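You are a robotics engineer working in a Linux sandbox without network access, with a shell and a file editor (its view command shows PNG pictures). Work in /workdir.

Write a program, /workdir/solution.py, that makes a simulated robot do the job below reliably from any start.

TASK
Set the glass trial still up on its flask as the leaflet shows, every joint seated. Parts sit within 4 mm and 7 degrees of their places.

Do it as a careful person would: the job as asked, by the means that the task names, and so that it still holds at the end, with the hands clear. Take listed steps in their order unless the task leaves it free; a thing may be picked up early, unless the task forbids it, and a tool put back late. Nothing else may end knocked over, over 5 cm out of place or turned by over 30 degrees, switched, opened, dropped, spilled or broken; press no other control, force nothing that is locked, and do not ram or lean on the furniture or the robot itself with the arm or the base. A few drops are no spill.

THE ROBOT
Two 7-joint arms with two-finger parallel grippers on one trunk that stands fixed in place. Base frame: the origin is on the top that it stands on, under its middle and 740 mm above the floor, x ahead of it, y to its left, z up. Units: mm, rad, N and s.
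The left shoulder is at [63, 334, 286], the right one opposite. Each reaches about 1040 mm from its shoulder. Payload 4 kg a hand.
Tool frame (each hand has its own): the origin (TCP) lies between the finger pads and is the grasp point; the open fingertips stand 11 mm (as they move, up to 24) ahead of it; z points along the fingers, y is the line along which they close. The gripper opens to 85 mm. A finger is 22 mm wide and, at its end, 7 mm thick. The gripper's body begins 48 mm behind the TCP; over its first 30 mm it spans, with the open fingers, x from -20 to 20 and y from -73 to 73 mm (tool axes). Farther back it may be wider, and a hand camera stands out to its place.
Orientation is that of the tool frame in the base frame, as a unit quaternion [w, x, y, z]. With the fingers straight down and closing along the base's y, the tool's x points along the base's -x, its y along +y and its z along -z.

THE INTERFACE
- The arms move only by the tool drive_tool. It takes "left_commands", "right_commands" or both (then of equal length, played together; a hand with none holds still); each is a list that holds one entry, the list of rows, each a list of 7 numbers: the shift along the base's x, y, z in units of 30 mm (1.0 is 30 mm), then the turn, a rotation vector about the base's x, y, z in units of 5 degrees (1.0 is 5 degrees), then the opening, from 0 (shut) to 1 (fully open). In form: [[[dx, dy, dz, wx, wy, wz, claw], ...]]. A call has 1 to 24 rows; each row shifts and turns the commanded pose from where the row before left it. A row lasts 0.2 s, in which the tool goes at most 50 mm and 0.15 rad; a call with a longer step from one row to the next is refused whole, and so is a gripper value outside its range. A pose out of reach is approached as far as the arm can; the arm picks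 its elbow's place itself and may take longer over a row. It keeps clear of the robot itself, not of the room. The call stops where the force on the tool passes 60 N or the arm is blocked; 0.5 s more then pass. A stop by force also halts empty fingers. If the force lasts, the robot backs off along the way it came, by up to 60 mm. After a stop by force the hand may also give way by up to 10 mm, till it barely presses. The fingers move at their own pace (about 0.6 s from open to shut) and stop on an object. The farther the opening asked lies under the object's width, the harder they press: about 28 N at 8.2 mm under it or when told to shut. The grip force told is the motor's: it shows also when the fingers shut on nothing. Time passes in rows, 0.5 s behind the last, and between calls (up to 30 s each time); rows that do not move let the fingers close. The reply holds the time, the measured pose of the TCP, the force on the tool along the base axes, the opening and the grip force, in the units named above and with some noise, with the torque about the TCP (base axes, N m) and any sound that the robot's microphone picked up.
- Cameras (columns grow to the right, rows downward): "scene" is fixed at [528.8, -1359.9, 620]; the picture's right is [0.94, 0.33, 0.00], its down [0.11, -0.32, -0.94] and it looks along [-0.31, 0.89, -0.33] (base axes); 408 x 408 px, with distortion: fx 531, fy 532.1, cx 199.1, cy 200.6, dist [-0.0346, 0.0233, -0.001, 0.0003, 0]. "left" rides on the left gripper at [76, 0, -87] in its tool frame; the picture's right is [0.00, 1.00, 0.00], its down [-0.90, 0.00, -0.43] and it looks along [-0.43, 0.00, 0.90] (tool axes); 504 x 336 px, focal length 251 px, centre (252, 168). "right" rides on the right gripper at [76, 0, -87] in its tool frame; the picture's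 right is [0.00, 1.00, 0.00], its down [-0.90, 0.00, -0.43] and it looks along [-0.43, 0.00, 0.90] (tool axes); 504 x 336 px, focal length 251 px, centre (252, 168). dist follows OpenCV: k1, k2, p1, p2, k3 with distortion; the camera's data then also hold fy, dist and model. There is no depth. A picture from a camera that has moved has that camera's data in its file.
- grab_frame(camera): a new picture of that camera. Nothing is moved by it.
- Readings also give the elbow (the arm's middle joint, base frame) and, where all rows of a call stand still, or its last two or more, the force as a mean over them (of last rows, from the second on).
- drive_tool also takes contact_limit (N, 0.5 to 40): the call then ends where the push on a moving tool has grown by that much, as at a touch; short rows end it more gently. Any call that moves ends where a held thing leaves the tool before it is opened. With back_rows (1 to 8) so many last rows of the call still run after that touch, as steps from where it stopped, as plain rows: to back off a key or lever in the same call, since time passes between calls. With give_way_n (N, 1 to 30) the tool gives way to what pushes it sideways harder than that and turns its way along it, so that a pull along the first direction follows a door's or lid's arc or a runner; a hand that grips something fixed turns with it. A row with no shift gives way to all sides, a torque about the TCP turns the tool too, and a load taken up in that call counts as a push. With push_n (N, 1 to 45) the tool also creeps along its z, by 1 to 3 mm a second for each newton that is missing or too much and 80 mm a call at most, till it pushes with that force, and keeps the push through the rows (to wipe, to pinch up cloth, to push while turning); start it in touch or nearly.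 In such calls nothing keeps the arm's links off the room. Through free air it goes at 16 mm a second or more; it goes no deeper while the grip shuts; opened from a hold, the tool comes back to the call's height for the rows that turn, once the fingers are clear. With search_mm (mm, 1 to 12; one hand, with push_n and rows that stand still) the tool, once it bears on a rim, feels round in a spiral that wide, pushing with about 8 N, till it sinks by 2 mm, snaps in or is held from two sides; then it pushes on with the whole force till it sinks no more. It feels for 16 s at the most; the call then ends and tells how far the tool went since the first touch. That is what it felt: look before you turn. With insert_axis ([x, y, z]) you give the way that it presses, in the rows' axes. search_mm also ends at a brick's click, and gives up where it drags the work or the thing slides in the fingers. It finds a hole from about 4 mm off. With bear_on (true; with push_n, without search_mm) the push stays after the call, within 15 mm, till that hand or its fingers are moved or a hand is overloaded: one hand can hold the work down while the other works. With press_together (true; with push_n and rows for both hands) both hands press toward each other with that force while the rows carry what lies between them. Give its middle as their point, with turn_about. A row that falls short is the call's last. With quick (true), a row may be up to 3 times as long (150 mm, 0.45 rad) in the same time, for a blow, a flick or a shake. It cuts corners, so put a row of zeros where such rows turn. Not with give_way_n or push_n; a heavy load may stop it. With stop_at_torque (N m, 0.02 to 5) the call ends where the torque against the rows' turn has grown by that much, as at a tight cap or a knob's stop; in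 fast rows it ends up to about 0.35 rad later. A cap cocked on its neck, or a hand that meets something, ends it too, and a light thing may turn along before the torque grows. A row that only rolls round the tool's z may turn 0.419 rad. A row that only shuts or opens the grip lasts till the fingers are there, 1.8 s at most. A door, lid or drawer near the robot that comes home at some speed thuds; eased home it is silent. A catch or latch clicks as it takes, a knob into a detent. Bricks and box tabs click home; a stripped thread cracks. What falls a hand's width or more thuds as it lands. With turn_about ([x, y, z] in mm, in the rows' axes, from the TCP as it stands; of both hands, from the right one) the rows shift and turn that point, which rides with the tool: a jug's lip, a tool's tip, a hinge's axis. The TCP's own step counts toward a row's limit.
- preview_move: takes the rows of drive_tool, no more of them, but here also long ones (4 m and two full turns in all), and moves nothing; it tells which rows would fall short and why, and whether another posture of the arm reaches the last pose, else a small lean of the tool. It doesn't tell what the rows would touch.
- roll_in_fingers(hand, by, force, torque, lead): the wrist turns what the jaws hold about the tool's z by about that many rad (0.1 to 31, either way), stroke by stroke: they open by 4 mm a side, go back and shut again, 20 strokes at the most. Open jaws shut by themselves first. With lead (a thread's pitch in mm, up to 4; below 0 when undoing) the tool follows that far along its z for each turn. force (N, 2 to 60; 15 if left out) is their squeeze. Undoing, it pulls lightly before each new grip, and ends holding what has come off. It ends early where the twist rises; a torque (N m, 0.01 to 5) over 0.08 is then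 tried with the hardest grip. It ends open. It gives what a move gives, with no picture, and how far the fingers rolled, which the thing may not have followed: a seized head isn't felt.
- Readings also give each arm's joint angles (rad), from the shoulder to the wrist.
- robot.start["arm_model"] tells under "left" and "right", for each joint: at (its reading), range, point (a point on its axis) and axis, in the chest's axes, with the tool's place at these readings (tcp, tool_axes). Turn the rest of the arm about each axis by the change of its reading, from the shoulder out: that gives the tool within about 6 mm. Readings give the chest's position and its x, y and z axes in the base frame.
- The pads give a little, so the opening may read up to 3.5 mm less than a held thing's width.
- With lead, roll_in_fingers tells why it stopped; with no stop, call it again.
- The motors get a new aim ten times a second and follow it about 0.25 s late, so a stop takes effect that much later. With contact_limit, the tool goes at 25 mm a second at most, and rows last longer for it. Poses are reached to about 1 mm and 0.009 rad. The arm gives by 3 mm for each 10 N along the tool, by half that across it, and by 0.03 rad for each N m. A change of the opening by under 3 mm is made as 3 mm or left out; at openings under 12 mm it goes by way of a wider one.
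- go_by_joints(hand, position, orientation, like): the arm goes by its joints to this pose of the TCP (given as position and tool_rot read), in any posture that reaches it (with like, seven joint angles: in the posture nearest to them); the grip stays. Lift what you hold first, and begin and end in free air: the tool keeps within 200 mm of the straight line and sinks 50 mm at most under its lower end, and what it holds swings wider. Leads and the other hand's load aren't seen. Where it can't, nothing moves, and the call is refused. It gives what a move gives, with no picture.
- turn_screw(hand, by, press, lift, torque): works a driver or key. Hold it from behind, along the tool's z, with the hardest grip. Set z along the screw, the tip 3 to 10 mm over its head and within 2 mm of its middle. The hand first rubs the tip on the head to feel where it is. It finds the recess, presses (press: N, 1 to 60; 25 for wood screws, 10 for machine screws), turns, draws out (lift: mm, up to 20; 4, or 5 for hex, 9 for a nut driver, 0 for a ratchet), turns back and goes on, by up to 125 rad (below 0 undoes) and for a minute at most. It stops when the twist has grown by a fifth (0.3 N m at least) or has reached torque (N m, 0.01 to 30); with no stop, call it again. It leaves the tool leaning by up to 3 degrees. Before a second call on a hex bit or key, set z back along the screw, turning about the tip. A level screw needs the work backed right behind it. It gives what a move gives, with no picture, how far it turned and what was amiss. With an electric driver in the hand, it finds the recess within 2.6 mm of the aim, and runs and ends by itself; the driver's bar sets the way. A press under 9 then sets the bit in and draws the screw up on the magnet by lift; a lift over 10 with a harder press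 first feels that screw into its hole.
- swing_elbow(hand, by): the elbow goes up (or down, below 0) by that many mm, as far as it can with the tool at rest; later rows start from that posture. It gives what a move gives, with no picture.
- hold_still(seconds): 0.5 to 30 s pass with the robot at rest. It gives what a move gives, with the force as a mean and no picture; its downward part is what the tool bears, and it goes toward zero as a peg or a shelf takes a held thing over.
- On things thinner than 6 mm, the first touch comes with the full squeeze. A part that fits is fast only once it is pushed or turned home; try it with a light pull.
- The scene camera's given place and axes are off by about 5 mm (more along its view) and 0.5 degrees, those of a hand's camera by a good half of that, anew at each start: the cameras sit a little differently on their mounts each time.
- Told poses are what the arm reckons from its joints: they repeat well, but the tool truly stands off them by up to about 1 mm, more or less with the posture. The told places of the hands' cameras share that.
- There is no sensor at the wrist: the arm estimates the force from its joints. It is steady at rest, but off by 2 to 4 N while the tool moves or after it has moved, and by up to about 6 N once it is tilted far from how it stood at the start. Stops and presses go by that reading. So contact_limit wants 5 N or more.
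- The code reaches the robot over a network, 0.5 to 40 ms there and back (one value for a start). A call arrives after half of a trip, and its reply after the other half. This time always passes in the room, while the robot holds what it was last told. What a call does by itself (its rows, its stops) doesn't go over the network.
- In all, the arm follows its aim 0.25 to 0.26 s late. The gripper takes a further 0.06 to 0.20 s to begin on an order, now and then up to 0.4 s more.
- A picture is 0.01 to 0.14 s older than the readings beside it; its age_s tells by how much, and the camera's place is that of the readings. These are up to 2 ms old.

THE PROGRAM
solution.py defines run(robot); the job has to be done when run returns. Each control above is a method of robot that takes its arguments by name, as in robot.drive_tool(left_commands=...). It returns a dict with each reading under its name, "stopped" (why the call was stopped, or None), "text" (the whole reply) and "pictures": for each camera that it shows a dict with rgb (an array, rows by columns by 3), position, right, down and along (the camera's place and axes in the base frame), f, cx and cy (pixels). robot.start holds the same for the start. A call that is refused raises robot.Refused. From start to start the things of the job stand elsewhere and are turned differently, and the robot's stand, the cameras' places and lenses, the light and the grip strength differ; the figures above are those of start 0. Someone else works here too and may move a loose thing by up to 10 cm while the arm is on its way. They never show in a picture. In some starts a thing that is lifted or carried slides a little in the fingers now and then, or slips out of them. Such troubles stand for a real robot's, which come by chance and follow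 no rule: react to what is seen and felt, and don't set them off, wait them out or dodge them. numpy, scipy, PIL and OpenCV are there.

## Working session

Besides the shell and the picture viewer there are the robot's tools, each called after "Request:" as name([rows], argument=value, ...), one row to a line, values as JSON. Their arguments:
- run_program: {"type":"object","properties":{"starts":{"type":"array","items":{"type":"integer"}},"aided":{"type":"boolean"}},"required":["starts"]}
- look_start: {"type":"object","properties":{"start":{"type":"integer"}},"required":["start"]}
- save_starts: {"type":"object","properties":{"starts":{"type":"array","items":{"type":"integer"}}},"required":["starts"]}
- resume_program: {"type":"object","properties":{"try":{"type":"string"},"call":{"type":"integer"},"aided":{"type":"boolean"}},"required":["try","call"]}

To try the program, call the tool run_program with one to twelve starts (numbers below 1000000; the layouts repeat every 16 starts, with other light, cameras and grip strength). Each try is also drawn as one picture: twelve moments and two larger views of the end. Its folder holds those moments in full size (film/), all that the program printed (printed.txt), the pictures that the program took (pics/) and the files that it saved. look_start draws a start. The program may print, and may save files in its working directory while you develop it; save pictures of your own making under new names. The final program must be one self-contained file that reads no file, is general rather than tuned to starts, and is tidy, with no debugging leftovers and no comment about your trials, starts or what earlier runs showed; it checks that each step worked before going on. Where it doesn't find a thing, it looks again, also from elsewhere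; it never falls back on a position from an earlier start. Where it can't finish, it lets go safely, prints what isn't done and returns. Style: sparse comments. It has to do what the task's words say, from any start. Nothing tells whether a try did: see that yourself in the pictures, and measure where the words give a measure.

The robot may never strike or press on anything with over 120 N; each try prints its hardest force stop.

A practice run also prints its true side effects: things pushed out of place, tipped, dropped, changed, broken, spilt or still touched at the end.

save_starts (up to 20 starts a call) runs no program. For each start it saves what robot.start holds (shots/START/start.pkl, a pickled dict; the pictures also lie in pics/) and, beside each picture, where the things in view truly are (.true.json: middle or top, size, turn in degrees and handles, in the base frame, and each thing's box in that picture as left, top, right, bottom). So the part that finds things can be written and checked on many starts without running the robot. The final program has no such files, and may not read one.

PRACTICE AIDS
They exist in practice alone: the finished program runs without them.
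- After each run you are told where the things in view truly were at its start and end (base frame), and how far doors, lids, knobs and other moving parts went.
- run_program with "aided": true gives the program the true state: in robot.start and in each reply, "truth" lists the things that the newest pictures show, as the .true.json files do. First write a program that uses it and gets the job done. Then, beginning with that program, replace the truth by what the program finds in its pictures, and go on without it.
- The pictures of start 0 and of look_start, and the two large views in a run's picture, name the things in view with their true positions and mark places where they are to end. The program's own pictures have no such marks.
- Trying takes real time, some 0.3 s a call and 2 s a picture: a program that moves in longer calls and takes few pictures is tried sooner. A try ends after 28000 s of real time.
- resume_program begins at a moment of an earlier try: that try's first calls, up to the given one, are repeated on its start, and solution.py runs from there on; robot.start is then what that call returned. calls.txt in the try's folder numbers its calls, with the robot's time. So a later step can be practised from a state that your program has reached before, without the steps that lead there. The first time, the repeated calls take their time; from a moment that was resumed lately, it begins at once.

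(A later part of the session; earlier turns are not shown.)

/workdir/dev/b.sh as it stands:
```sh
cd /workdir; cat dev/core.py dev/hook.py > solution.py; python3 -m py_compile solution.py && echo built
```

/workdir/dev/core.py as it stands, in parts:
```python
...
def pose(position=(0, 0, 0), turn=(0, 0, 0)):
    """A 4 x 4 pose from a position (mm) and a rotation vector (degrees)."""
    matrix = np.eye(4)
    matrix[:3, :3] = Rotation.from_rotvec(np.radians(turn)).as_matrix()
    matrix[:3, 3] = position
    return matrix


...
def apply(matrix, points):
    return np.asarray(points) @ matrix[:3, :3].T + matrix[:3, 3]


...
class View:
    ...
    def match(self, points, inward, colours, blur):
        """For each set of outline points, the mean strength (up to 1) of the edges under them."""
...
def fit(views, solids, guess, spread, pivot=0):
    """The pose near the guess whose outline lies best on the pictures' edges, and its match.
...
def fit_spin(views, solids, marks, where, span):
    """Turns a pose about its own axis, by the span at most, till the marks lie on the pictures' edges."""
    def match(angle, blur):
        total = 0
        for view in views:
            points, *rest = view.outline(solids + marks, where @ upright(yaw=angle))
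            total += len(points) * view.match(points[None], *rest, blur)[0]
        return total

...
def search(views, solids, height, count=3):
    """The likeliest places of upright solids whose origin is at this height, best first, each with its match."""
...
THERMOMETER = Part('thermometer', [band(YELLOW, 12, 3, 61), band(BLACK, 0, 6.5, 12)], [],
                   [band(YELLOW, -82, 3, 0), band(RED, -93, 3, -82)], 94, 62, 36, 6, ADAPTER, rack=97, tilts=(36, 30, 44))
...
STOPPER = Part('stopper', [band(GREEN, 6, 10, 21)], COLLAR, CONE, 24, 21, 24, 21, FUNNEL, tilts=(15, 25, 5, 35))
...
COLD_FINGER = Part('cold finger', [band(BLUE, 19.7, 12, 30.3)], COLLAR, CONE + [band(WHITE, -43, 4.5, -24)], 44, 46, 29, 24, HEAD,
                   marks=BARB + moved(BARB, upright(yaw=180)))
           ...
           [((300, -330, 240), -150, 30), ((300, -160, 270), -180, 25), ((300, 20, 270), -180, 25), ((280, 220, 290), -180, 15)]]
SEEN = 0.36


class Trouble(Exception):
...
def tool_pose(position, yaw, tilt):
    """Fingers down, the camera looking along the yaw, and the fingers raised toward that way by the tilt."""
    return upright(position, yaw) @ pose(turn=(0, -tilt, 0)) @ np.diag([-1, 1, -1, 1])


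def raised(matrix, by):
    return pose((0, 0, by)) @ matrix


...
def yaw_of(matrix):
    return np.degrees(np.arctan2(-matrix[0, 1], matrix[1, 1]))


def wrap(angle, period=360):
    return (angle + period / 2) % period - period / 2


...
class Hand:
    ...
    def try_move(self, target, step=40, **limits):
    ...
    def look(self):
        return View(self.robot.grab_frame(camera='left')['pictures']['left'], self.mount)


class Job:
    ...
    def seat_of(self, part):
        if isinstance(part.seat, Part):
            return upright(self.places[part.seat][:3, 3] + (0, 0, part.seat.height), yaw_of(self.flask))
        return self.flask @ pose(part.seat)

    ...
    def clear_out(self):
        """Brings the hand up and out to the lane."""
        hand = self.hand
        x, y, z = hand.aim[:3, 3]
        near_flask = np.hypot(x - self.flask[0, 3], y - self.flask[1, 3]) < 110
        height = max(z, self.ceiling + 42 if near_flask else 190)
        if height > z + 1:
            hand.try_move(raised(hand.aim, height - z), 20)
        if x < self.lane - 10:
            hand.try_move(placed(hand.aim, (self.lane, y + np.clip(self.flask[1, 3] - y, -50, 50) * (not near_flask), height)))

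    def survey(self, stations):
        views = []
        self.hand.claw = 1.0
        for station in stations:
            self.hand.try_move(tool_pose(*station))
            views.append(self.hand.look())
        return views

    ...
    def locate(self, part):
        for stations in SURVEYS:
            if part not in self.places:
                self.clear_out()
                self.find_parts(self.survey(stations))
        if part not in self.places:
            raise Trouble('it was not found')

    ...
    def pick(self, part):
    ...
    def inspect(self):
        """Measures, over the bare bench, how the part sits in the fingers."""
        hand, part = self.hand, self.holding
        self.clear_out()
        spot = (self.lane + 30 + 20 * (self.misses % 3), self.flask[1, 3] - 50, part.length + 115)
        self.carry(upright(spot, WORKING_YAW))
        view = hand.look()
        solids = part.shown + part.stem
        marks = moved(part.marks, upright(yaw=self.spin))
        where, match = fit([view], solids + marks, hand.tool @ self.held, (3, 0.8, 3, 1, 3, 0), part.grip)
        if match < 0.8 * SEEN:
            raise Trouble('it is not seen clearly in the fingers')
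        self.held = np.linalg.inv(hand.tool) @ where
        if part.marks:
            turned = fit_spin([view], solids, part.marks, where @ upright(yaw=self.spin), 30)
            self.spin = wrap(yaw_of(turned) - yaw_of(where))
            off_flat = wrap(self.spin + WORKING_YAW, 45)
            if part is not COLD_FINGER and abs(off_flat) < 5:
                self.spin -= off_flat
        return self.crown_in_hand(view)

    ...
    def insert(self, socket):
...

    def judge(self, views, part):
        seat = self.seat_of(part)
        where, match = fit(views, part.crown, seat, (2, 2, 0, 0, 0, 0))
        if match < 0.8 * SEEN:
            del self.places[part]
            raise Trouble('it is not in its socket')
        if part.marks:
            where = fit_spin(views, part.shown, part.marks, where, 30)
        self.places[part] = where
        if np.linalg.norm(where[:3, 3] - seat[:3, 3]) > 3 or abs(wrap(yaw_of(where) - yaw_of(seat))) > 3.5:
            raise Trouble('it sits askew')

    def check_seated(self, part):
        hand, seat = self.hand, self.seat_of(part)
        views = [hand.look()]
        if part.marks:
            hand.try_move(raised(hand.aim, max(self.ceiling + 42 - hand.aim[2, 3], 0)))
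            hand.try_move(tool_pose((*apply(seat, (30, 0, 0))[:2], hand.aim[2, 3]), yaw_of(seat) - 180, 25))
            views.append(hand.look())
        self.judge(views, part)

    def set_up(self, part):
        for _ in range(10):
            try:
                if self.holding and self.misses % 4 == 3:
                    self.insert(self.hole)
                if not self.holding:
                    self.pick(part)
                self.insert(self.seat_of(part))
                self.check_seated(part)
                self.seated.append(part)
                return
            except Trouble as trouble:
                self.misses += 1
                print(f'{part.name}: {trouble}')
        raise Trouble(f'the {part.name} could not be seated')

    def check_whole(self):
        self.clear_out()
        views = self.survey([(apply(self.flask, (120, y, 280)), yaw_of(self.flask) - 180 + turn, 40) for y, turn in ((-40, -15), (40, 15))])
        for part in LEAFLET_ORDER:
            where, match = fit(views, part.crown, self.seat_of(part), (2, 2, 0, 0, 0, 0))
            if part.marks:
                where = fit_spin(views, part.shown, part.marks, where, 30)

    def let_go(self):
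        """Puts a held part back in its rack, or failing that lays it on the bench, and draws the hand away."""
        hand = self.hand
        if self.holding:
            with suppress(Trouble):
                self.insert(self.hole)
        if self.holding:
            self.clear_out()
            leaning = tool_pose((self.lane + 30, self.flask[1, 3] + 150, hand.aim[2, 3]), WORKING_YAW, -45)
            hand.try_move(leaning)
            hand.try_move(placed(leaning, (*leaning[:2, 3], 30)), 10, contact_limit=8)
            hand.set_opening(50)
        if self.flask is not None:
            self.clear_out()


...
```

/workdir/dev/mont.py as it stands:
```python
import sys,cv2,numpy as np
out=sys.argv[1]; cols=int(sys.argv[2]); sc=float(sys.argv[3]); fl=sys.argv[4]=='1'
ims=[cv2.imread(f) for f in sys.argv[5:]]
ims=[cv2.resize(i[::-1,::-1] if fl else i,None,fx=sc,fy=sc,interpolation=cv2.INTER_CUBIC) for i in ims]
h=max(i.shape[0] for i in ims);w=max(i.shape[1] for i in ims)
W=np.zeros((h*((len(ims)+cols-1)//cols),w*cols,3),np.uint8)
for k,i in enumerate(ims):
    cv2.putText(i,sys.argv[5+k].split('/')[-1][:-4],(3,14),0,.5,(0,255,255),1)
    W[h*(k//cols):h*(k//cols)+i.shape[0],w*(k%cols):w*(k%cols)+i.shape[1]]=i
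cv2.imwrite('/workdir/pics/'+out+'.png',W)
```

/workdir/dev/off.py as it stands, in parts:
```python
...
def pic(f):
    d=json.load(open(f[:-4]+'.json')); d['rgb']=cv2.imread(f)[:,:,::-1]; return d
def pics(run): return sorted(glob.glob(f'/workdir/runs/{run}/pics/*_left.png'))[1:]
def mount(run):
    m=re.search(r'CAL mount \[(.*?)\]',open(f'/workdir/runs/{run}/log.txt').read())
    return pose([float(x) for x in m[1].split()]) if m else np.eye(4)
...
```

Request:
run_program(starts=[0,1,2,3,4,5,6,7,8,9,10], aided=true)

```text
start 0: the program ran to its end; ended at 316 s after 257 calls; force stops 0; side effects: none; picture: runs/014_start0/film.png
truly, at the start (base frame, mm): packed column middle [165.0, 137.0, 66.0], turned 90.0 degrees; still head middle [171.0, -371.0, 68.0], turned 90.0 degrees; cold finger middle [165.0, 5.0, 51.0], turned 90.0 degrees; thermometer adapter middle [165.0, 71.0, 52.0], turned 90.0 degrees; thermometer middle [165.0, -502.0, 81.0], turned 90.0 degrees; feed funnel middle [166.0, -437.0, 76.0], turned 90.0 degrees; stopper middle [165.0, -305.0, 49.0], turned 90.0 degrees
truly, at the end (base frame, mm): packed column middle [115.0, -150.0, 156.0], turned 89.0 degrees; still head middle [122.0, -150.0, 214.0], turned 91.0 degrees; cold finger middle [116.0, -150.0, 257.0], turned 90.0 degrees; thermometer adapter middle [115.0, -190.0, 138.0], turned 90.0 degrees; thermometer middle [115.0, -191.0, 148.0], turned 90.0 degrees; feed funnel middle [117.0, -110.0, 162.0], turned 91.0 degrees; stopper middle [115.0, -111.0, 211.0], turned 90.0 degrees; trial still leaflet middle [-173.0, -340.0, 133.0], turned 87.0 degrees
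thermometer adapter: it did not go home
thermometer: it did not go home
feed funnel: it did not go home
stopper: it did not go home
packed column: it did not go home
still head: it did not go home
cold finger: it did not go home
The still is set up.

start 1: the program ran to its end; ended at 643 s after 543 calls; force stops 0; side effects: none; picture: runs/014_start1/film.png
truly, at the start (base frame, mm): packed column middle [165.0, 137.0, 66.0], turned 90.0 degrees; still head middle [171.0, -371.0, 68.0], turned 90.0 degrees; cold finger middle [165.0, 5.0, 51.0], turned 90.0 degrees; thermometer adapter middle [165.0, 71.0, 52.0], turned 90.0 degrees; thermometer middle [165.0, -502.0, 81.0], turned 90.0 degrees; feed funnel middle [166.0, -437.0, 76.0], turned 90.0 degrees; stopper middle [165.0, -305.0, 49.0], turned 90.0 degrees
truly, at the end (base frame, mm): packed column middle [115.0, -150.0, 156.0], turned 91.0 degrees; still head middle [121.0, -151.0, 214.0], turned 90.0 degrees; cold finger middle [115.0, -150.0, 257.0], turned 91.0 degrees; thermometer adapter middle [116.0, -190.0, 138.0], turned 90.0 degrees; thermometer middle [116.0, -191.0, 148.0], turned 90.0 degrees; feed funnel middle [117.0, -110.0, 162.0], turned 89.0 degrees; stopper middle [116.0, -110.0, 211.0], turned 88.0 degrees; trial still leaflet middle [-160.0, -483.0, 133.0], turned 97.0 degrees
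thermometer adapter: it did not go home
thermometer adapter: it did not go home
thermometer adapter: it did not go home
thermometer: it did not go home
thermometer: it did not go home
thermometer: it did not go home
feed funnel: it did not go home
feed funnel: it did not go home
feed funnel: it did not go home
stopper: it did not go home
stopper: it did not go home
stopper: it did not go home
packed column: it did not go home
packed column: it did not go home
packed column: it did not go home
still head: it did not go home
still head: it did not go home
still head: it did not go home
cold finger: it did not go home
cold finger: it did not go home
cold finger: it did not go home
The still is set up.

start 2: the program ran to its end; ended at 249 s after 194 calls; force stops 0; side effects: none; picture: runs/014_start2/film.png
truly, at the start (base frame, mm): packed column middle [165.0, 137.0, 66.0], turned 90.0 degrees; still head middle [171.0, -371.0, 68.0], turned 90.0 degrees; cold finger middle [165.0, 5.0, 51.0], turned 90.0 degrees; thermometer adapter middle [165.0, 71.0, 52.0], turned 90.0 degrees; feed funnel middle [166.0, -437.0, 76.0], turned 90.0 degrees; stopper middle [165.0, -305.0, 49.0], turned 90.0 degrees
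truly, at the end (base frame, mm): packed column middle [115.0, -150.0, 156.0], turned 89.0 degrees; still head middle [122.0, -150.0, 214.0], turned 90.0 degrees; cold finger middle [116.0, -150.0, 257.0], turned 91.0 degrees; thermometer adapter middle [115.0, -190.0, 138.0], turned 91.0 degrees; thermometer middle [115.0, -190.0, 148.0], turned 90.0 degrees; feed funnel middle [117.0, -110.0, 162.0], turned 91.0 degrees; stopper middle [115.0, -111.0, 211.0], turned 90.0 degrees; trial still leaflet middle [-162.0, -324.0, 133.0], turned 86.0 degrees
thermometer adapter: the arm fell short
feed funnel: the arm fell short
packed column: the arm fell short
The still is set up.

start 3: the program ran to its end; ended at 370 s after 314 calls; force stops 0; side effects: none; picture: runs/014_start3/film.png
truly, at the start (base frame, mm): packed column middle [165.0, 137.0, 66.0], turned 90.0 degrees; still head middle [171.0, -371.0, 68.0], turned 90.0 degrees; cold finger middle [165.0, 5.0, 51.0], turned 90.0 degrees; thermometer adapter middle [165.0, 71.0, 52.0], turned 90.0 degrees; thermometer middle [165.0, -502.0, 81.0], turned 90.0 degrees; feed funnel middle [166.0, -437.0, 76.0], turned 90.0 degrees; stopper middle [165.0, -305.0, 49.0], turned 90.0 degrees
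truly, at the end (base frame, mm): packed column middle [115.0, -150.0, 156.0], turned 90.0 degrees; still head middle [122.0, -151.0, 214.0], turned 90.0 degrees; cold finger middle [116.0, -150.0, 257.0], turned 90.0 degrees; thermometer adapter middle [116.0, -190.0, 138.0], turned 90.0 degrees; thermometer middle [115.0, -190.0, 148.0], turned 90.0 degrees; feed funnel middle [117.0, -110.0, 162.0], turned 90.0 degrees; stopper middle [115.0, -110.0, 211.0], turned 90.0 degrees; trial still leaflet middle [-149.0, -338.0, 133.0], turned 102.0 degrees
thermometer adapter: it is not where it was seen
thermometer adapter: it slid in the fingers
thermometer: it is not where it was seen
feed funnel: it is not where it was seen
stopper: it is not where it was seen
packed column: it is not where it was seen
packed column: it slid in the fingers
still head: it is not where it was seen
cold finger: it is not where it was seen
The still is set up.

start 4: the program ran to its end; ended at 213 s after 156 calls; force stops 0; side effects: none; picture: runs/014_start4/film.png
truly, at the start (base frame, mm): packed column middle [165.0, 137.0, 66.0], turned 90.0 degrees; still head middle [171.0, -371.0, 68.0], turned 90.0 degrees; cold finger middle [165.0, 5.0, 51.0], turned 90.0 degrees; thermometer adapter middle [165.0, 71.0, 52.0], turned 90.0 degrees; thermometer middle [165.0, -502.0, 81.0], turned 90.0 degrees; feed funnel middle [166.0, -437.0, 76.0], turned 90.0 degrees; stopper middle [165.0, -305.0, 49.0], turned 90.0 degrees
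truly, at the end (base frame, mm): packed column middle [165.0, 137.0, 66.0], turned 90.0 degrees; still head middle [171.0, -371.0, 68.0], turned 90.0 degrees; thermometer middle [294.0, 62.0, 6.0], turned 154.0 degrees; feed funnel middle [166.0, -437.0, 76.0], turned 90.0 degrees; stopper middle [165.0, -305.0, 49.0], turned 90.0 degrees; trial still leaflet middle [-154.0, -435.0, 133.0], turned 79.0 degrees
thermometer: it did not go home
thermometer: it did not go home
thermometer: it did not go home
thermometer: it did not go home
thermometer: it did not go home
thermometer: it did not go home
thermometer: it did not go home
thermometer: it did not go home
thermometer: it did not go home
thermometer: it did not go home
Stopped: the thermometer could not be seated
Not done: thermometer, feed funnel, stopper, packed column, still head, cold finger

start 5: the program ran to its end; ended at 401 s after 320 calls; force stops 0; side effects: none; picture: runs/014_start5/film.png
truly, at the start (base frame, mm): packed column middle [165.0, 137.0, 66.0], turned 90.0 degrees; still head middle [171.0, -371.0, 68.0], turned 90.0 degrees; cold finger middle [165.0, 5.0, 51.0], turned 90.0 degrees; thermometer adapter middle [165.0, 71.0, 52.0], turned 90.0 degrees; thermometer middle [165.0, -502.0, 81.0], turned 90.0 degrees; feed funnel middle [167.0, -437.0, 76.0], turned 90.0 degrees; stopper middle [165.0, -305.0, 49.0], turned 90.0 degrees
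truly, at the end (base frame, mm): packed column middle [115.0, -150.0, 156.0], turned 90.0 degrees; still head middle [171.0, -371.0, 68.0], turned 89.0 degrees; cold finger middle [165.0, 5.0, 51.0], turned 90.0 degrees; thermometer adapter middle [115.0, -190.0, 138.0], turned 91.0 degrees; thermometer middle [115.0, -189.0, 148.0], turned 90.0 degrees; feed funnel middle [117.0, -110.0, 162.0], turned 90.0 degrees; stopper middle [115.0, -110.0, 211.0], turned 90.0 degrees; trial still leaflet middle [-166.0, -361.0, 133.0], turned 85.0 degrees
still head: it did not go home
still head: it did not go home
still head: it did not go home
still head: it did not go home
still head: it did not go home
still head: it did not go home
still head: it did not go home
still head: it did not go home
still head: it did not go home
still head: it did not go home
Stopped: the still head could not be seated
Not done: still head, cold finger

start 6: the program ran to its end; ended at 273 s after 222 calls; force stops 0; side effects: none; picture: runs/014_start6/film.png
truly, at the start (base frame, mm): packed column middle [165.0, 137.0, 66.0], turned 90.0 degrees; still head middle [171.0, -371.0, 68.0], turned 90.0 degrees; cold finger middle [165.0, 5.0, 51.0], turned 90.0 degrees; thermometer adapter middle [165.0, 71.0, 52.0], turned 90.0 degrees; thermometer middle [165.0, -502.0, 81.0], turned 90.0 degrees; feed funnel middle [166.0, -437.0, 76.0], turned 90.0 degrees; stopper middle [165.0, -305.0, 49.0], turned 90.0 degrees
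truly, at the end (base frame, mm): packed column middle [115.0, -150.0, 156.0], turned 90.0 degrees; still head middle [121.0, -151.0, 214.0], turned 90.0 degrees; cold finger middle [115.0, -150.0, 257.0], turned 91.0 degrees; thermometer adapter middle [116.0, -190.0, 138.0], turned 90.0 degrees; thermometer middle [116.0, -191.0, 148.0], turned 90.0 degrees; feed funnel middle [117.0, -110.0, 162.0], turned 91.0 degrees; stopper middle [116.0, -110.0, 211.0], turned 89.0 degrees; trial still leaflet middle [-112.0, -494.0, 133.0], turned 86.0 degrees
The still is set up.

start 7: the program ran to its end; ended at 278 s after 258 calls; force stops 0; side effects: none; picture: runs/014_start7/film.png
truly, at the start (base frame, mm): packed column middle [165.0, 137.0, 66.0], turned 90.0 degrees; still head middle [171.0, -371.0, 68.0], turned 90.0 degrees; cold finger middle [165.0, 5.0, 51.0], turned 90.0 degrees; thermometer adapter middle [165.0, 71.0, 52.0], turned 90.0 degrees; thermometer middle [165.0, -502.0, 81.0], turned 90.0 degrees; feed funnel middle [167.0, -437.0, 76.0], turned 90.0 degrees; stopper middle [165.0, -305.0, 49.0], turned 90.0 degrees
truly, at the end (base frame, mm): packed column middle [165.0, 137.0, 66.0], turned 90.0 degrees; still head middle [171.0, -371.0, 68.0], turned 90.0 degrees; cold finger middle [165.0, 5.0, 51.0], turned 90.0 degrees; thermometer adapter middle [116.0, -190.0, 138.0], turned 90.0 degrees; thermometer middle [116.0, -190.0, 148.0], turned 79.0 degrees; feed funnel middle [117.0, -110.0, 162.0], turned 90.0 degrees; stopper middle [240.0, -254.0, 23.0], turned 90.0 degrees; trial still leaflet middle [-107.0, -441.0, 133.0], turned 88.0 degrees
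feed funnel: it slid in the fingers
stopper: it slipped out of the fingers
stopper: it was not found
stopper: it was not found
stopper: it was not found
stopper: it was not found
stopper: it was not found
stopper: it was not found
stopper: it was not found
stopper: it was not found
stopper: it was not found
Stopped: the stopper could not be seated
Not done: stopper, packed column, still head, cold finger

start 8: the program ran to its end; ended at 256 s after 179 calls; force stops 0; side effects: none; picture: runs/014_start8/film.png
truly, at the start (base frame, mm): packed column middle [165.0, 137.0, 66.0], turned 90.0 degrees; still head middle [171.0, -371.0, 68.0], turned 90.0 degrees; cold finger middle [165.0, 5.0, 51.0], turned 90.0 degrees; thermometer adapter middle [165.0, 71.0, 52.0], turned 90.0 degrees; thermometer middle [165.0, -502.0, 81.0], turned 90.0 degrees; feed funnel middle [166.0, -437.0, 76.0], turned 90.0 degrees; stopper middle [165.0, -305.0, 49.0], turned 90.0 degrees
truly, at the end (base frame, mm): packed column middle [165.0, 137.0, 66.0], turned 90.0 degrees; still head middle [171.0, -371.0, 68.0], turned 90.0 degrees; cold finger middle [165.0, 5.0, 51.0], turned 90.0 degrees; thermometer adapter middle [115.0, -191.0, 138.0], turned 90.0 degrees; thermometer middle [115.0, -190.0, 148.0], turned 90.0 degrees; feed funnel middle [290.0, 38.0, 15.0], turned 144.0 degrees; stopper middle [165.0, -305.0, 49.0], turned 90.0 degrees; trial still leaflet middle [-164.0, -445.0, 133.0], turned 98.0 degrees
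feed funnel: it did not go home
feed funnel: it did not go home
feed funnel: it did not go home
feed funnel: it did not go home
feed funnel: it did not go home
feed funnel: it did not go home
feed funnel: it did not go home
feed funnel: it did not go home
feed funnel: it did not go home
feed funnel: it did not go home
Stopped: the feed funnel could not be seated
Not done: feed funnel, stopper, packed column, still head, cold finger

start 9: the program ran to its end; ended at 306 s after 248 calls; force stops 0; side effects: none; picture: runs/014_start9/film.png
truly, at the start (base frame, mm): packed column middle [165.0, 137.0, 66.0], turned 90.0 degrees; still head middle [171.0, -371.0, 68.0], turned 90.0 degrees; cold finger middle [165.0, 5.0, 51.0], turned 90.0 degrees; thermometer adapter middle [165.0, 71.0, 52.0], turned 90.0 degrees; stopper middle [165.0, -305.0, 49.0], turned 90.0 degrees
truly, at the end (base frame, mm): packed column middle [115.0, -150.0, 156.0], turned 90.0 degrees; still head middle [121.0, -150.0, 214.0], turned 90.0 degrees; cold finger middle [116.0, -150.0, 257.0], turned 90.0 degrees; thermometer adapter middle [115.0, -189.0, 138.0], turned 90.0 degrees; thermometer middle [116.0, -189.0, 148.0], turned 90.0 degrees; feed funnel middle [117.0, -110.0, 162.0], turned 92.0 degrees; stopper middle [115.0, -110.0, 211.0], turned 89.0 degrees; trial still leaflet middle [-127.0, -409.0, 133.0], turned 89.0 degrees
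thermometer adapter: it did not go home
thermometer: it did not go home
stopper: it did not go home
packed column: it did not go home
still head: it did not go home
cold finger: it did not go home
The still is set up.

start 10: the program ran to its end; ended at 328 s after 273 calls; force stops 0; side effects: none; picture: runs/014_start10/film.png
truly, at the start (base frame, mm): packed column middle [165.0, 137.0, 66.0], turned 90.0 degrees; still head middle [171.0, -371.0, 68.0], turned 90.0 degrees; thermometer middle [165.0, -502.0, 81.0], turned 90.0 degrees; feed funnel middle [166.0, -437.0, 76.0], turned 90.0 degrees; stopper middle [165.0, -305.0, 49.0], turned 90.0 degrees
truly, at the end (base frame, mm): packed column middle [115.0, -150.0, 156.0], turned 90.0 degrees; still head middle [122.0, -150.0, 214.0], turned 90.0 degrees; cold finger middle [116.0, -150.0, 257.0], turned 91.0 degrees; thermometer adapter middle [116.0, -190.0, 138.0], turned 90.0 degrees; thermometer middle [116.0, -191.0, 148.0], turned 122.0 degrees; feed funnel middle [117.0, -110.0, 162.0], turned 92.0 degrees; stopper middle [115.0, -111.0, 211.0], turned 90.0 degrees; trial still leaflet middle [-168.0, -361.0, 133.0], turned 92.0 degrees
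thermometer adapter: the fingers met something on the way down
thermometer: stopped in row 6 (left hand): the arm was blocked; the commanded pose is now the measured one
feed funnel: the fingers met something on the way down
stopper: the fingers met something on the way down
packed column: the fingers met something on the way down
still head: the fingers met something on the way down
cold finger: the fingers met something on the way down
cold finger: it sits askew
The still is set up.
```

```bash
cd /workdir; for s in 4 8; do tail -12 runs/014_start$s/log.txt | cut -c1-200; done; for s in 0 1 2 3 6 9 10; do echo $s; grep -h "check_whole" runs/014_start$s/log.txt | sed 's/| true.*//; s/lean \[[^]]*\]//' | cut -c1-130; done; python3 dev/mont.py m1 4 1 1 $(for s in 0 1 6 9; do ls runs/014_start$s/pics/*_left.png | tail -2; done)
```

```text
  #147 187s insert [172.8, -503.5, 250.0] F[-0.8, -1.8, 0.5] w5.6
  #148 PIC insert
    fit crown_in_hand [ 171.  -506.8  198.1] yaw -113.2 lean [-0.1 -0.1]  m 0.48 moved [-0.3  0.1  0.2]  | true [ 171. -508.  197.] y5 t1
  #149 190s insert [172.8, -503.6, 196.3] F[-0.2, -0.9, -0.4] w5.6 stopped in row 14 (left hand): the force on the tool changed by as much as was asked; the commanded pose now l
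  #150 193s insert [172.7, -503.3, 297.0] F[-0.9, -2.9, 1.2] w5.6
!! TROUBLE insert it did not go home
  #151 194s clear_out [239.5, -452.7, 298.3] F[-2.4, -2.7, 0.4] w5.6
  #152 198s let_go [269.5, 0.3, 298.0] F[-0.9, -1.1, -5.0] w5.6
  #153 208s let_go [269.9, 0.6, 59.8] F[-1.4, -1.1, -3.8] w5.6
  #154 209s let_go [269.8, 0.9, 29.5] F[-0.4, -1.6, -4.8] w5.6
  #155 210s let_go [270.2, 1.0, 30.4] F[-1.3, -1.2, -4.2] w50.4
  #156 213s clear_out [269.9, 0.9, 190.3] F[1.7, -0.6, -3.9] w50.4
  #170 236s insert [165.2, -426.2, 204.5] F[-0.1, 0.1, 1.3] w24.3
  #171 238s insert [165.9, -427.1, 155.8] F[-0.9, 0.9, 0.9] w24.3
  #172 PIC insert
    fit crown_in_hand [ 164.3 -433.1   80.2] yaw -112.2 lean [0.1 0. ]  m 0.55 moved [ 0.3 -0.1  0.4]  | true [ 165.5 -430.    81. ] y0 t1
  #173 240s insert [166.0, -426.8, 149.3] F[-0.6, 1.1, 1.6] w24.3 stopped in row 5 (left hand): the force on the tool changed by as much as was asked; the commanded pose now li
  #174 241s insert [166.0, -426.2, 204.0] F[0.4, -0.4, -1.0] w24.3
!! TROUBLE insert it did not go home
  #175 243s clear_out [240.0, -376.6, 204.4] F[-0.3, 0.8, 0.4] w24.3
  #176 245s let_go [269.9, -0.7, 204.0] F[0.9, 1.0, -0.1] w24.3
  #177 253s let_go [269.8, -0.6, 36.1] F[0.6, 2.1, 1.2] w24.3 stopped in row 18 (left hand): the force on the tool changed by as much as was asked; the commanded pose now l
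  #178 254s let_go [269.8, -0.7, 36.1] F[0.7, 1.7, 1.7] w50.6
  #179 256s clear_out [269.4, -1.0, 190.0] F[0.7, 3.8, 0.2] w50.6
0
    fit check_whole [ 114.4 -190.   136. ] yaw -0.4   m 0.64 moved [ 0.3 -0.6  0. ]  
    fit check_whole [ 113.6 -190.1  164. ] yaw -0.4   m 0.74 moved [-0.4 -1.1  0. ]  
    fit check_whole [ 106.1 -106.4  136. ] yaw -0.4   m 0.14 moved [-8.5  3.   0. ]  
    spin check_whole -8.2 from -0.4  
    fit check_whole [ 114.6 -109.4  212. ] yaw -0.4   m 0.65 moved [ 0.3 -0.1  0. ]  
    fit check_whole [ 116.  -149.4  140. ] yaw -0.4   m 0.27 moved [1.7 0.  0. ]  
    fit check_whole [ 112.8 -147.7  196. ] yaw -0.4   m 0.12 moved [-1.6  1.6  0. ]  
    spin check_whole -3.8 from -0.4  
    fit check_whole [ 112.3 -148.9  256. ] yaw -0.4   m 0.44 moved [-3.1  0.4  0. ]  
    spin check_whole -3.2 from -0.4  
1
    fit check_whole [ 116.2 -190.7  136. ] yaw -0.1   m 0.62 moved [ 1.5 -0.4  0. ]  
    fit check_whole [ 115.4 -190.8  164. ] yaw -0.1   m 0.71 moved [ 0.7 -0.7  0. ]  
    fit check_whole [ 107.8 -108.2  136. ] yaw -0.1   m 0.05 moved [-7.  2.  0.]  
    spin check_whole -5.7 from -0.1  
    fit check_whole [ 116.2 -110.4  212. ] yaw -0.1   m 0.60 moved [ 1.4 -0.1  0. ]  
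    fit check_whole [ 117.2 -149.8  140. ] yaw -0.1   m 0.40 moved [2.4 0.4 0. ]  
    fit check_whole [ 113.6 -150.3  196. ] yaw -0.1   m 0.20 moved [-1.1 -0.1  0. ]  
    spin check_whole -1.6 from -0.1  
    fit check_whole [ 113.1 -150.4  256. ] yaw -0.1   m 0.45 moved [-1.5  0.3  0. ]  
    spin check_whole 2.9 from -0.1  
2
    fit check_whole [ 115.3 -189.5  136. ] yaw -0.3   m 0.63 moved [-0.2 -0.   0. ]  
    fit check_whole [ 114.5 -189.3  164. ] yaw -0.3   m 0.72 moved [-1.4  0.3  0. ]  
    fit check_whole [ 106.8 -107.1  136. ] yaw -0.3   m 0.15 moved [-9.1  2.5  0. ]  
    spin check_whole -9.9 from -0.3  
    fit check_whole [ 115.9 -109.4  212. ] yaw -0.3   m 0.63 moved [0.2 0.4 0. ]  
    fit check_whole [ 118.9 -149.9  140. ] yaw -0.3   m 0.31 moved [ 3.2 -0.4  0. ]  
    fit check_whole [ 115.6 -150.4  196. ] yaw -0.3   m 0.13 moved [-0.4 -0.9  0. ]  
    spin check_whole 3.2 from -0.3  
    fit check_whole [ 114.2 -148.6  256. ] yaw -0.3   m 0.50 moved [-2.4  0.7  0. ]  
    spin check_whole 2.8 from -0.3  
3
    fit check_whole [ 114.8 -189.7  136. ] yaw -0.3   m 0.64 moved [0.4 0.4 0. ]  
    fit check_whole [ 114.1 -189.5  164. ] yaw -0.3   m 0.75 moved [-1.1  0.2  0. ]  
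    fit check_whole [ 113.1 -109.2  136. ] yaw -0.3   m 0.14 moved [-1.8  0.9  0. ]  
    spin check_whole -3.3 from -0.3  
    fit check_whole [ 115.2 -109.9  212. ] yaw -0.3   m 0.61 moved [0.5 0.4 0. ]  
    fit check_whole [ 116.2 -149.3  140. ] yaw -0.3   m 0.40 moved [1.5 0.8 0. ]  
    fit check_whole [ 112.6 -148.9  196. ] yaw -0.3   m 0.18 moved [-2.5  1.5  0. ]  
    spin check_whole -3.1 from -0.3  
    fit check_whole [ 114.1 -149.8  256. ] yaw -0.3   m 0.45 moved [-0.9  0.8  0. ]  
    spin check_whole 14.8 from -0.3  
6
    fit check_whole [ 116.3 -190.5  136. ] yaw -0.1   m 0.60 moved [ 1.2 -0.3  0. ]  
    fit check_whole [ 115.4 -190.6  164. ] yaw -0.1   m 0.68 moved [-0.3 -0.4  0. ]  
    fit check_whole [ 105.7 -108.6  136. ] yaw -0.1   m 0.25 moved [-9.5  1.6  0. ]  
    spin check_whole -5.8 from -0.1  
    fit check_whole [ 116.2 -109.8  212. ] yaw -0.1   m 0.57 moved [0.9 0.4 0. ]  
    fit check_whole [ 118.1 -150.   140. ] yaw -0.1   m 0.32 moved [3.  0.2 0. ]  
    fit check_whole [ 114.1 -151.2  196. ] yaw -0.1   m 0.19 moved [-1.2 -1.2  0. ]  
    spin check_whole 1.3 from -0.1  
    fit check_whole [ 112.9 -150.1  256. ] yaw -0.1   m 0.47 moved [-2.6  0.6  0. ]  
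    spin check_whole 17.3 from -0.1  
9
    fit check_whole [ 115.2 -188.3  136. ] yaw 0.1   m 0.60 moved [0.4 1.1 0. ]  
    fit check_whole [ 114.8 -187.9  164. ] yaw 0.1   m 0.67 moved [-0.3  1.3  0. ]  
    fit check_whole [ 105.9 -106.2  136. ] yaw 0.1   m 0.12 moved [-8.8  3.2  0. ]  
    spin check_whole -9.7 from 0.1  
    fit check_whole [ 114.2 -109.2  212. ] yaw 0.1   m 0.58 moved [-1.1 -0.1  0. ]  
    fit check_whole [ 115.7 -148.9  140. ] yaw 0.1   m 0.23 moved [0.9 0.5 0. ]  
    fit check_whole [ 112.  -152.4  196. ] yaw 0.1   m 0.15 moved [-2.7 -3.3  0. ]  
    spin check_whole 6.9 from 0.1  
    fit check_whole [ 112.6 -149.3  256. ] yaw 0.1   m 0.39 moved [-3.1 -0.1  0. ]  
    spin check_whole 10.0 from 0.1  
10
    fit check_whole [ 116.5 -190.7  136. ] yaw 0.3   m 0.60 moved [ 1.1 -0.6  0. ]  
    fit check_whole [ 116.1 -191.3  164. ] yaw 0.3   m 0.69 moved [ 0.5 -1.5  0. ]  
    fit check_whole [ 106.2 -108.9  136. ] yaw 0.3   m 0.11 moved [-8.9  1.2  0. ]  
    spin check_whole -13.9 from 0.3  
    fit check_whole [ 115.9 -111.1  212. ] yaw 0.3   m 0.62 moved [ 0.6 -0.5  0. ]  
    fit check_whole [ 117.5 -151.9  140. ] yaw 0.3   m 0.26 moved [ 2.3 -1.8  0. ]  
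    fit check_whole [ 110.9 -151.3  196. ] yaw 0.3   m 0.13 moved [-4.5 -1.   0. ]  
    spin check_whole -1.5 from 0.3  
    fit check_whole [ 114.  -150.3  256. ] yaw 0.3   m 0.37 moved [-2.1 -0.2  0. ]  
    spin check_whole -8.4 from 0.3  
```

View /workdir/pics/m1.png

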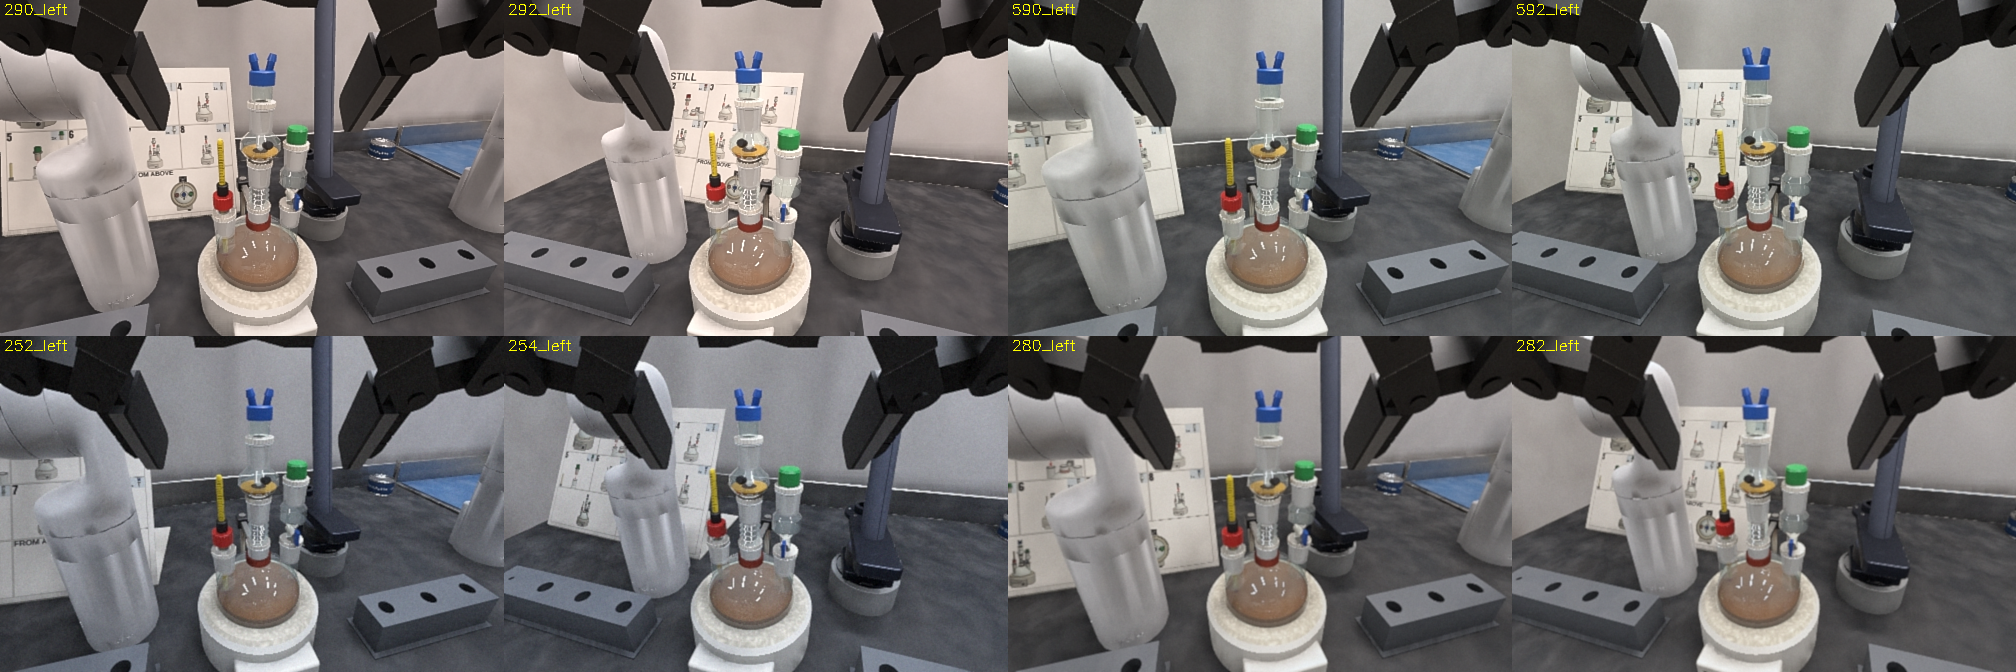

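```bash
cd /workdir; cat > dev/stats.py <<'E'
import glob,re,sys,numpy as np
D={};E={};cal=[]
for pre in sys.argv[1:]:
  for f in sorted(glob.glob(f'/workdir/runs/{pre}_start*/log.txt')):
    part=''
    for l in open(f):
        if l.startswith('====='): part=l[6:].strip()
        m=re.match(r'CAL mount \[(.*?)\] flask \[(.*?)\] yaw (\S+)',l)
        if m: p=[float(x) for x in m[2].split()]; cal.append((p[0]-115,p[1]+150,float(m[3])))
        m=re.search(r'fit (\w+) \[(.*?)\].* m (\S+) moved \[(.*?)\]',l)
        if m and m[1]!='check_whole':
            k=(m[1].replace('judge','check_seated'),part); D.setdefault(k,[]).append((float(m[3]),f.split('/')[-2]))
            t=re.search(r'true \[(.*?)\]',l)
            if t: E.setdefault(k,[]).append(np.array(m[2].split(),float)-np.array(t[1].split(),float))
for k in sorted(D):
    v=sorted(D[k]); e=np.array(E.get(k,[[0,0,0]]))
    print(f'{k[0]:14}{k[1]:20} n{len(v):4} min {v[0][0]:.2f} {v[min(1,len(v)-1)][0]:.2f} med {v[len(v)//2][0]:.2f} {v[0][1]:14} err mean',e.mean(0).round(1),'max',abs(e).max(0).round(1))
cal=np.array(cal); print('flask',cal.mean(0).round(2),cal.std(0).round(2),abs(cal).max(0).round(2))
E
python3 dev/stats.py 010 011
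```

```text
check_seated  cold finger          n  24 min 0.48 0.48 med 0.53 010_start24    err mean [-0.8 -0.4 -0. ] max [1.6 1.3 0.2]
check_seated  feed funnel          n  21 min 0.66 0.67 med 0.71 011_start34    err mean [ 0.2 -0.2 -0. ] max [1.1 1.2 0.2]
check_seated  packed column        n  21 min 0.68 0.70 med 0.73 010_start22    err mean [ 0.1 -0.  -0. ] max [0.9 1.4 0.2]
check_seated  still head           n  21 min 0.63 0.66 med 0.69 011_start34    err mean [ 0. -0. -0.] max [1.2 1.1 0.2]
check_seated  stopper              n  21 min 0.56 0.57 med 0.61 011_start34    err mean [ 0.2  0.2 -0.5] max [1.3 1.4 0.7]
check_seated  thermometer          n  21 min 0.63 0.64 med 0.69 010_start22    err mean [-0.3 -0.8 -0. ] max [1.4 2.  0.2]
check_seated  thermometer adapter  n  21 min 0.69 0.70 med 0.73 010_start22    err mean [-0.2 -0.7 -0. ] max [1.3 1.7 0.2]
crown_in_hand cold finger          n  48 min 0.37 0.38 med 0.43 011_start34    err mean [-0.5 -1.  -0.6] max [1.7 2.4 2.6]
crown_in_hand feed funnel          n  42 min 0.53 0.53 med 0.60 011_start29    err mean [-0.4 -1.1 -1. ] max [1.7 2.6 2.1]
crown_in_hand packed column        n  44 min 0.62 0.64 med 0.69 011_start33    err mean [-0.2 -0.6 -0.5] max [1.2 1.9 2. ]
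crown_in_hand still head           n  44 min 0.50 0.54 med 0.62 011_start29    err mean [ 0.6 -2.2 -0.3] max [2.8 6.3 3.3]
crown_in_hand stopper              n  42 min 0.35 0.35 med 0.40 010_start22    err mean [ 0.2  0.1 -0.2] max [1.6 1.4 1.3]
crown_in_hand thermometer          n  42 min 0.37 0.38 med 0.44 010_start24    err mean [0.3 0.4 1.1] max [1.2 3.2 1.8]
crown_in_hand thermometer adapter  n  42 min 0.47 0.49 med 0.55 011_start34    err mean [-0.3 -0.9 -1.2] max [1.9 2.2 2.3]
find_flask                         n  77 min 0.05 0.06 med 0.61 010_start20    err mean [0. 0. 0.] max [0 0 0]
inspect       cold finger          n  24 min 0.42 0.45 med 0.49 011_start20    err mean [-0.4 -1.  -0.6] max [1.9 2.4 2.2]
inspect       feed funnel          n  21 min 0.52 0.53 med 0.58 010_start22    err mean [-0.3 -0.9 -1. ] max [1.2 2.2 2. ]
inspect       packed column        n  22 min 0.61 0.62 med 0.64 011_start33    err mean [-0.2 -0.7 -0.5] max [1.1 1.9 1.6]
inspect       still head           n  22 min 0.57 0.57 med 0.60 010_start22    err mean [ 1.7 -4.4 -0.3] max [2.9 6.3 1. ]
inspect       stopper              n  21 min 0.38 0.38 med 0.43 010_start22    err mean [ 0.1  0.2 -0. ] max [1.1 1.1 1.1]
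inspect       thermometer          n  21 min 0.49 0.49 med 0.53 010_start22    err mean [0.4 0.5 1. ] max [1.2 1.8 1.5]
inspect       thermometer adapter  n  21 min 0.43 0.45 med 0.50 010_start24    err mean [-0.2 -0.8 -1.2] max [0.9 2.3 2.2]
pick          cold finger          n  24 min 0.58 0.60 med 0.63 010_start22    err mean [-0.6 -1.2  0. ] max [1.3 2.3 0. ]
pick          feed funnel          n  21 min 0.59 0.60 med 0.63 010_start25    err mean [-0.1 -0.3  0. ] max [1.3 1.6 0. ]
pick          packed column        n  21 min 0.66 0.67 med 0.71 010_start22    err mean [-0.  -0.4  0. ] max [0.8 1.4 0. ]
pick          still head           n  21 min 0.61 0.61 med 0.63 011_start30    err mean [-0.1 -0.2  0. ] max [1.2 1.  0. ]
pick          stopper              n  24 min 0.54 0.59 med 0.62 011_start34    err mean [-0.2 -0.7 -0.5] max [1.2 2.5 0.5]
pick          thermometer          n  21 min 0.61 0.61 med 0.66 010_start22    err mean [ 0.1 -0.3  0. ] max [1.2 1.6 0. ]
pick          thermometer adapter  n  21 min 0.69 0.69 med 0.72 010_start15    err mean [-0.3 -1.   0. ] max [1.2 2.1 0. ]
flask [ 0.02 -0.04  0.07] [0.42 0.45 0.2 ] [1.  1.3 0.4]
```

```bash
cd /workdir; python3 - <<'E'
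s=open('dev/core.py').read()
a=s.index('    def judge(self, views, part):'); b=s.index('    def let_go(self):')
s=s[:a]+'''    def check_seated(self, part):
        hand, seat = self.hand, self.seat_of(part)
        views = [hand.look()]
        where, match = fit(views, part.crown, seat, (2, 2, 0, 0, 0, 0))
        if part.marks or match < SEEN:
            hand.try_move(raised(hand.aim, max(self.ceiling + 42 - hand.aim[2, 3], 0)))
            hand.try_move(tool_pose((*apply(seat, (30, 0, 0))[:2], hand.aim[2, 3]), yaw_of(seat) - 180, 25))
            views.append(hand.look())
            where, match = fit(views, part.crown, seat, (2, 2, 0, 0, 0, 0))
        if match < FAINT:
            del self.places[part]
            raise Trouble('it is not in its socket')
        if part.marks:
            where = fit_spin(views, part.shown, part.marks, where, 30)
        self.places[part] = where
        if np.linalg.norm(where[:3, 3] - seat[:3, 3]) > 3 or abs(wrap(yaw_of(where) - yaw_of(seat))) > 3.5:
            raise Trouble('it sits askew')

    def set_up(self, part):
        for _ in range(10):
            if not self.holding:
                self.locate(part)
            try:
                if self.holding and self.misses % 4 == 3:
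                    self.insert(self.hole)
                if not self.holding:
                    self.pick(part)
                self.insert(self.seat_of(part))
                self.check_seated(part)
                self.seated.append(part)
                return
            except Trouble as trouble:
                self.misses += 1
                print(f'{part.name}: {trouble}')
        raise Trouble(f'the {part.name} could not be seated')

    def check_whole(self):
        """Looks from the front whether the top of each stack stands where the seated joints put it."""
        self.clear_out()
        facing = yaw_of(self.flask) - 180
        views = self.survey([(apply(self.flask, (120, 40 * side, 280)), facing + 15 * side, 40) for side in (-1, 1)])
        for part in THERMOMETER, STOPPER, COLD_FINGER:
            seat = self.seat_of(part)
            where, match = fit(views, part.crown + part.marks, seat, (1, 2, 2, 0, 0, 0))
            if match < FAINT or np.linalg.norm(where[:3, 3] - seat[:3, 3]) > 4:
                self.seated.remove(part)

'''+s[b:]
def rep(a,b):
    global s
    assert s.count(a)==1,(a,s.count(a))
    s=s.replace(a,b)
rep("SEEN = 0.36\n","SEEN, FAINT = 0.36, 0.27\n")
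rep("match < 0.8 * SEEN","match < FAINT")
rep("        hand = self.hand\n        self.locate(part)\n","        hand = self.hand\n")
rep("raise Trouble('it was not found')","raise Trouble(f'the {part.name} was not found')")
open('dev/core.py','w').write(s)
E
cat > dev/v14.py <<'E'
from off import *
for s in (0,1,2,3,6,9,10):
    r=f'014_start{s}'; V=[View(pic(f),mount(r)) for f in pics(r)[-2:]]
    o=[]
    for p,seat in((THERMOMETER,(115,-190,164)),(STOPPER,(115,-110,212)),(COLD_FINGER,(115,-150,256))):
        w,m=fit(V,p.crown+p.marks,pose(seat),(1,2,2,0,0,0)); o.append(f'{w[:3,3]-seat} {m:.2f}')
    print(s,*o)
E
cd dev; python3 v14.py; cd ..; sh dev/b.sh
```

```text
0 [-0.7  0.2  0.6] 0.74 [-0.4  0.8 -0.2] 0.65 [-0.2  1.4  1. ] 0.53
1 [ 0.3 -0.6  0.1] 0.71 [ 0.6 -0.1 -0.2] 0.60 [-0.3 -0.3  0.7] 0.53
2 [-0.3  0.8  0.5] 0.73 [ 0.2  0.8 -0.2] 0.63 [0.3 1.5 0.6] 0.53
3 [-0.2  0.7  0.7] 0.75 [0.4 0.2 0.1] 0.61 [0.2 0.3 1.1] 0.53
6 [ 0.2 -0.3 -0.3] 0.68 [ 0.4  0.6 -0.6] 0.57 [-0.   0.   0.3] 0.51
9 [0.1 2.5 0.6] 0.67 [0.1 0.9 0.6] 0.58 [0.2 1.1 1.1] 0.50
10 [ 1.  -0.9  0.3] 0.70 [ 0.5 -0.7 -0.2] 0.62 [0.8 0.1 0.7] 0.45
built
```

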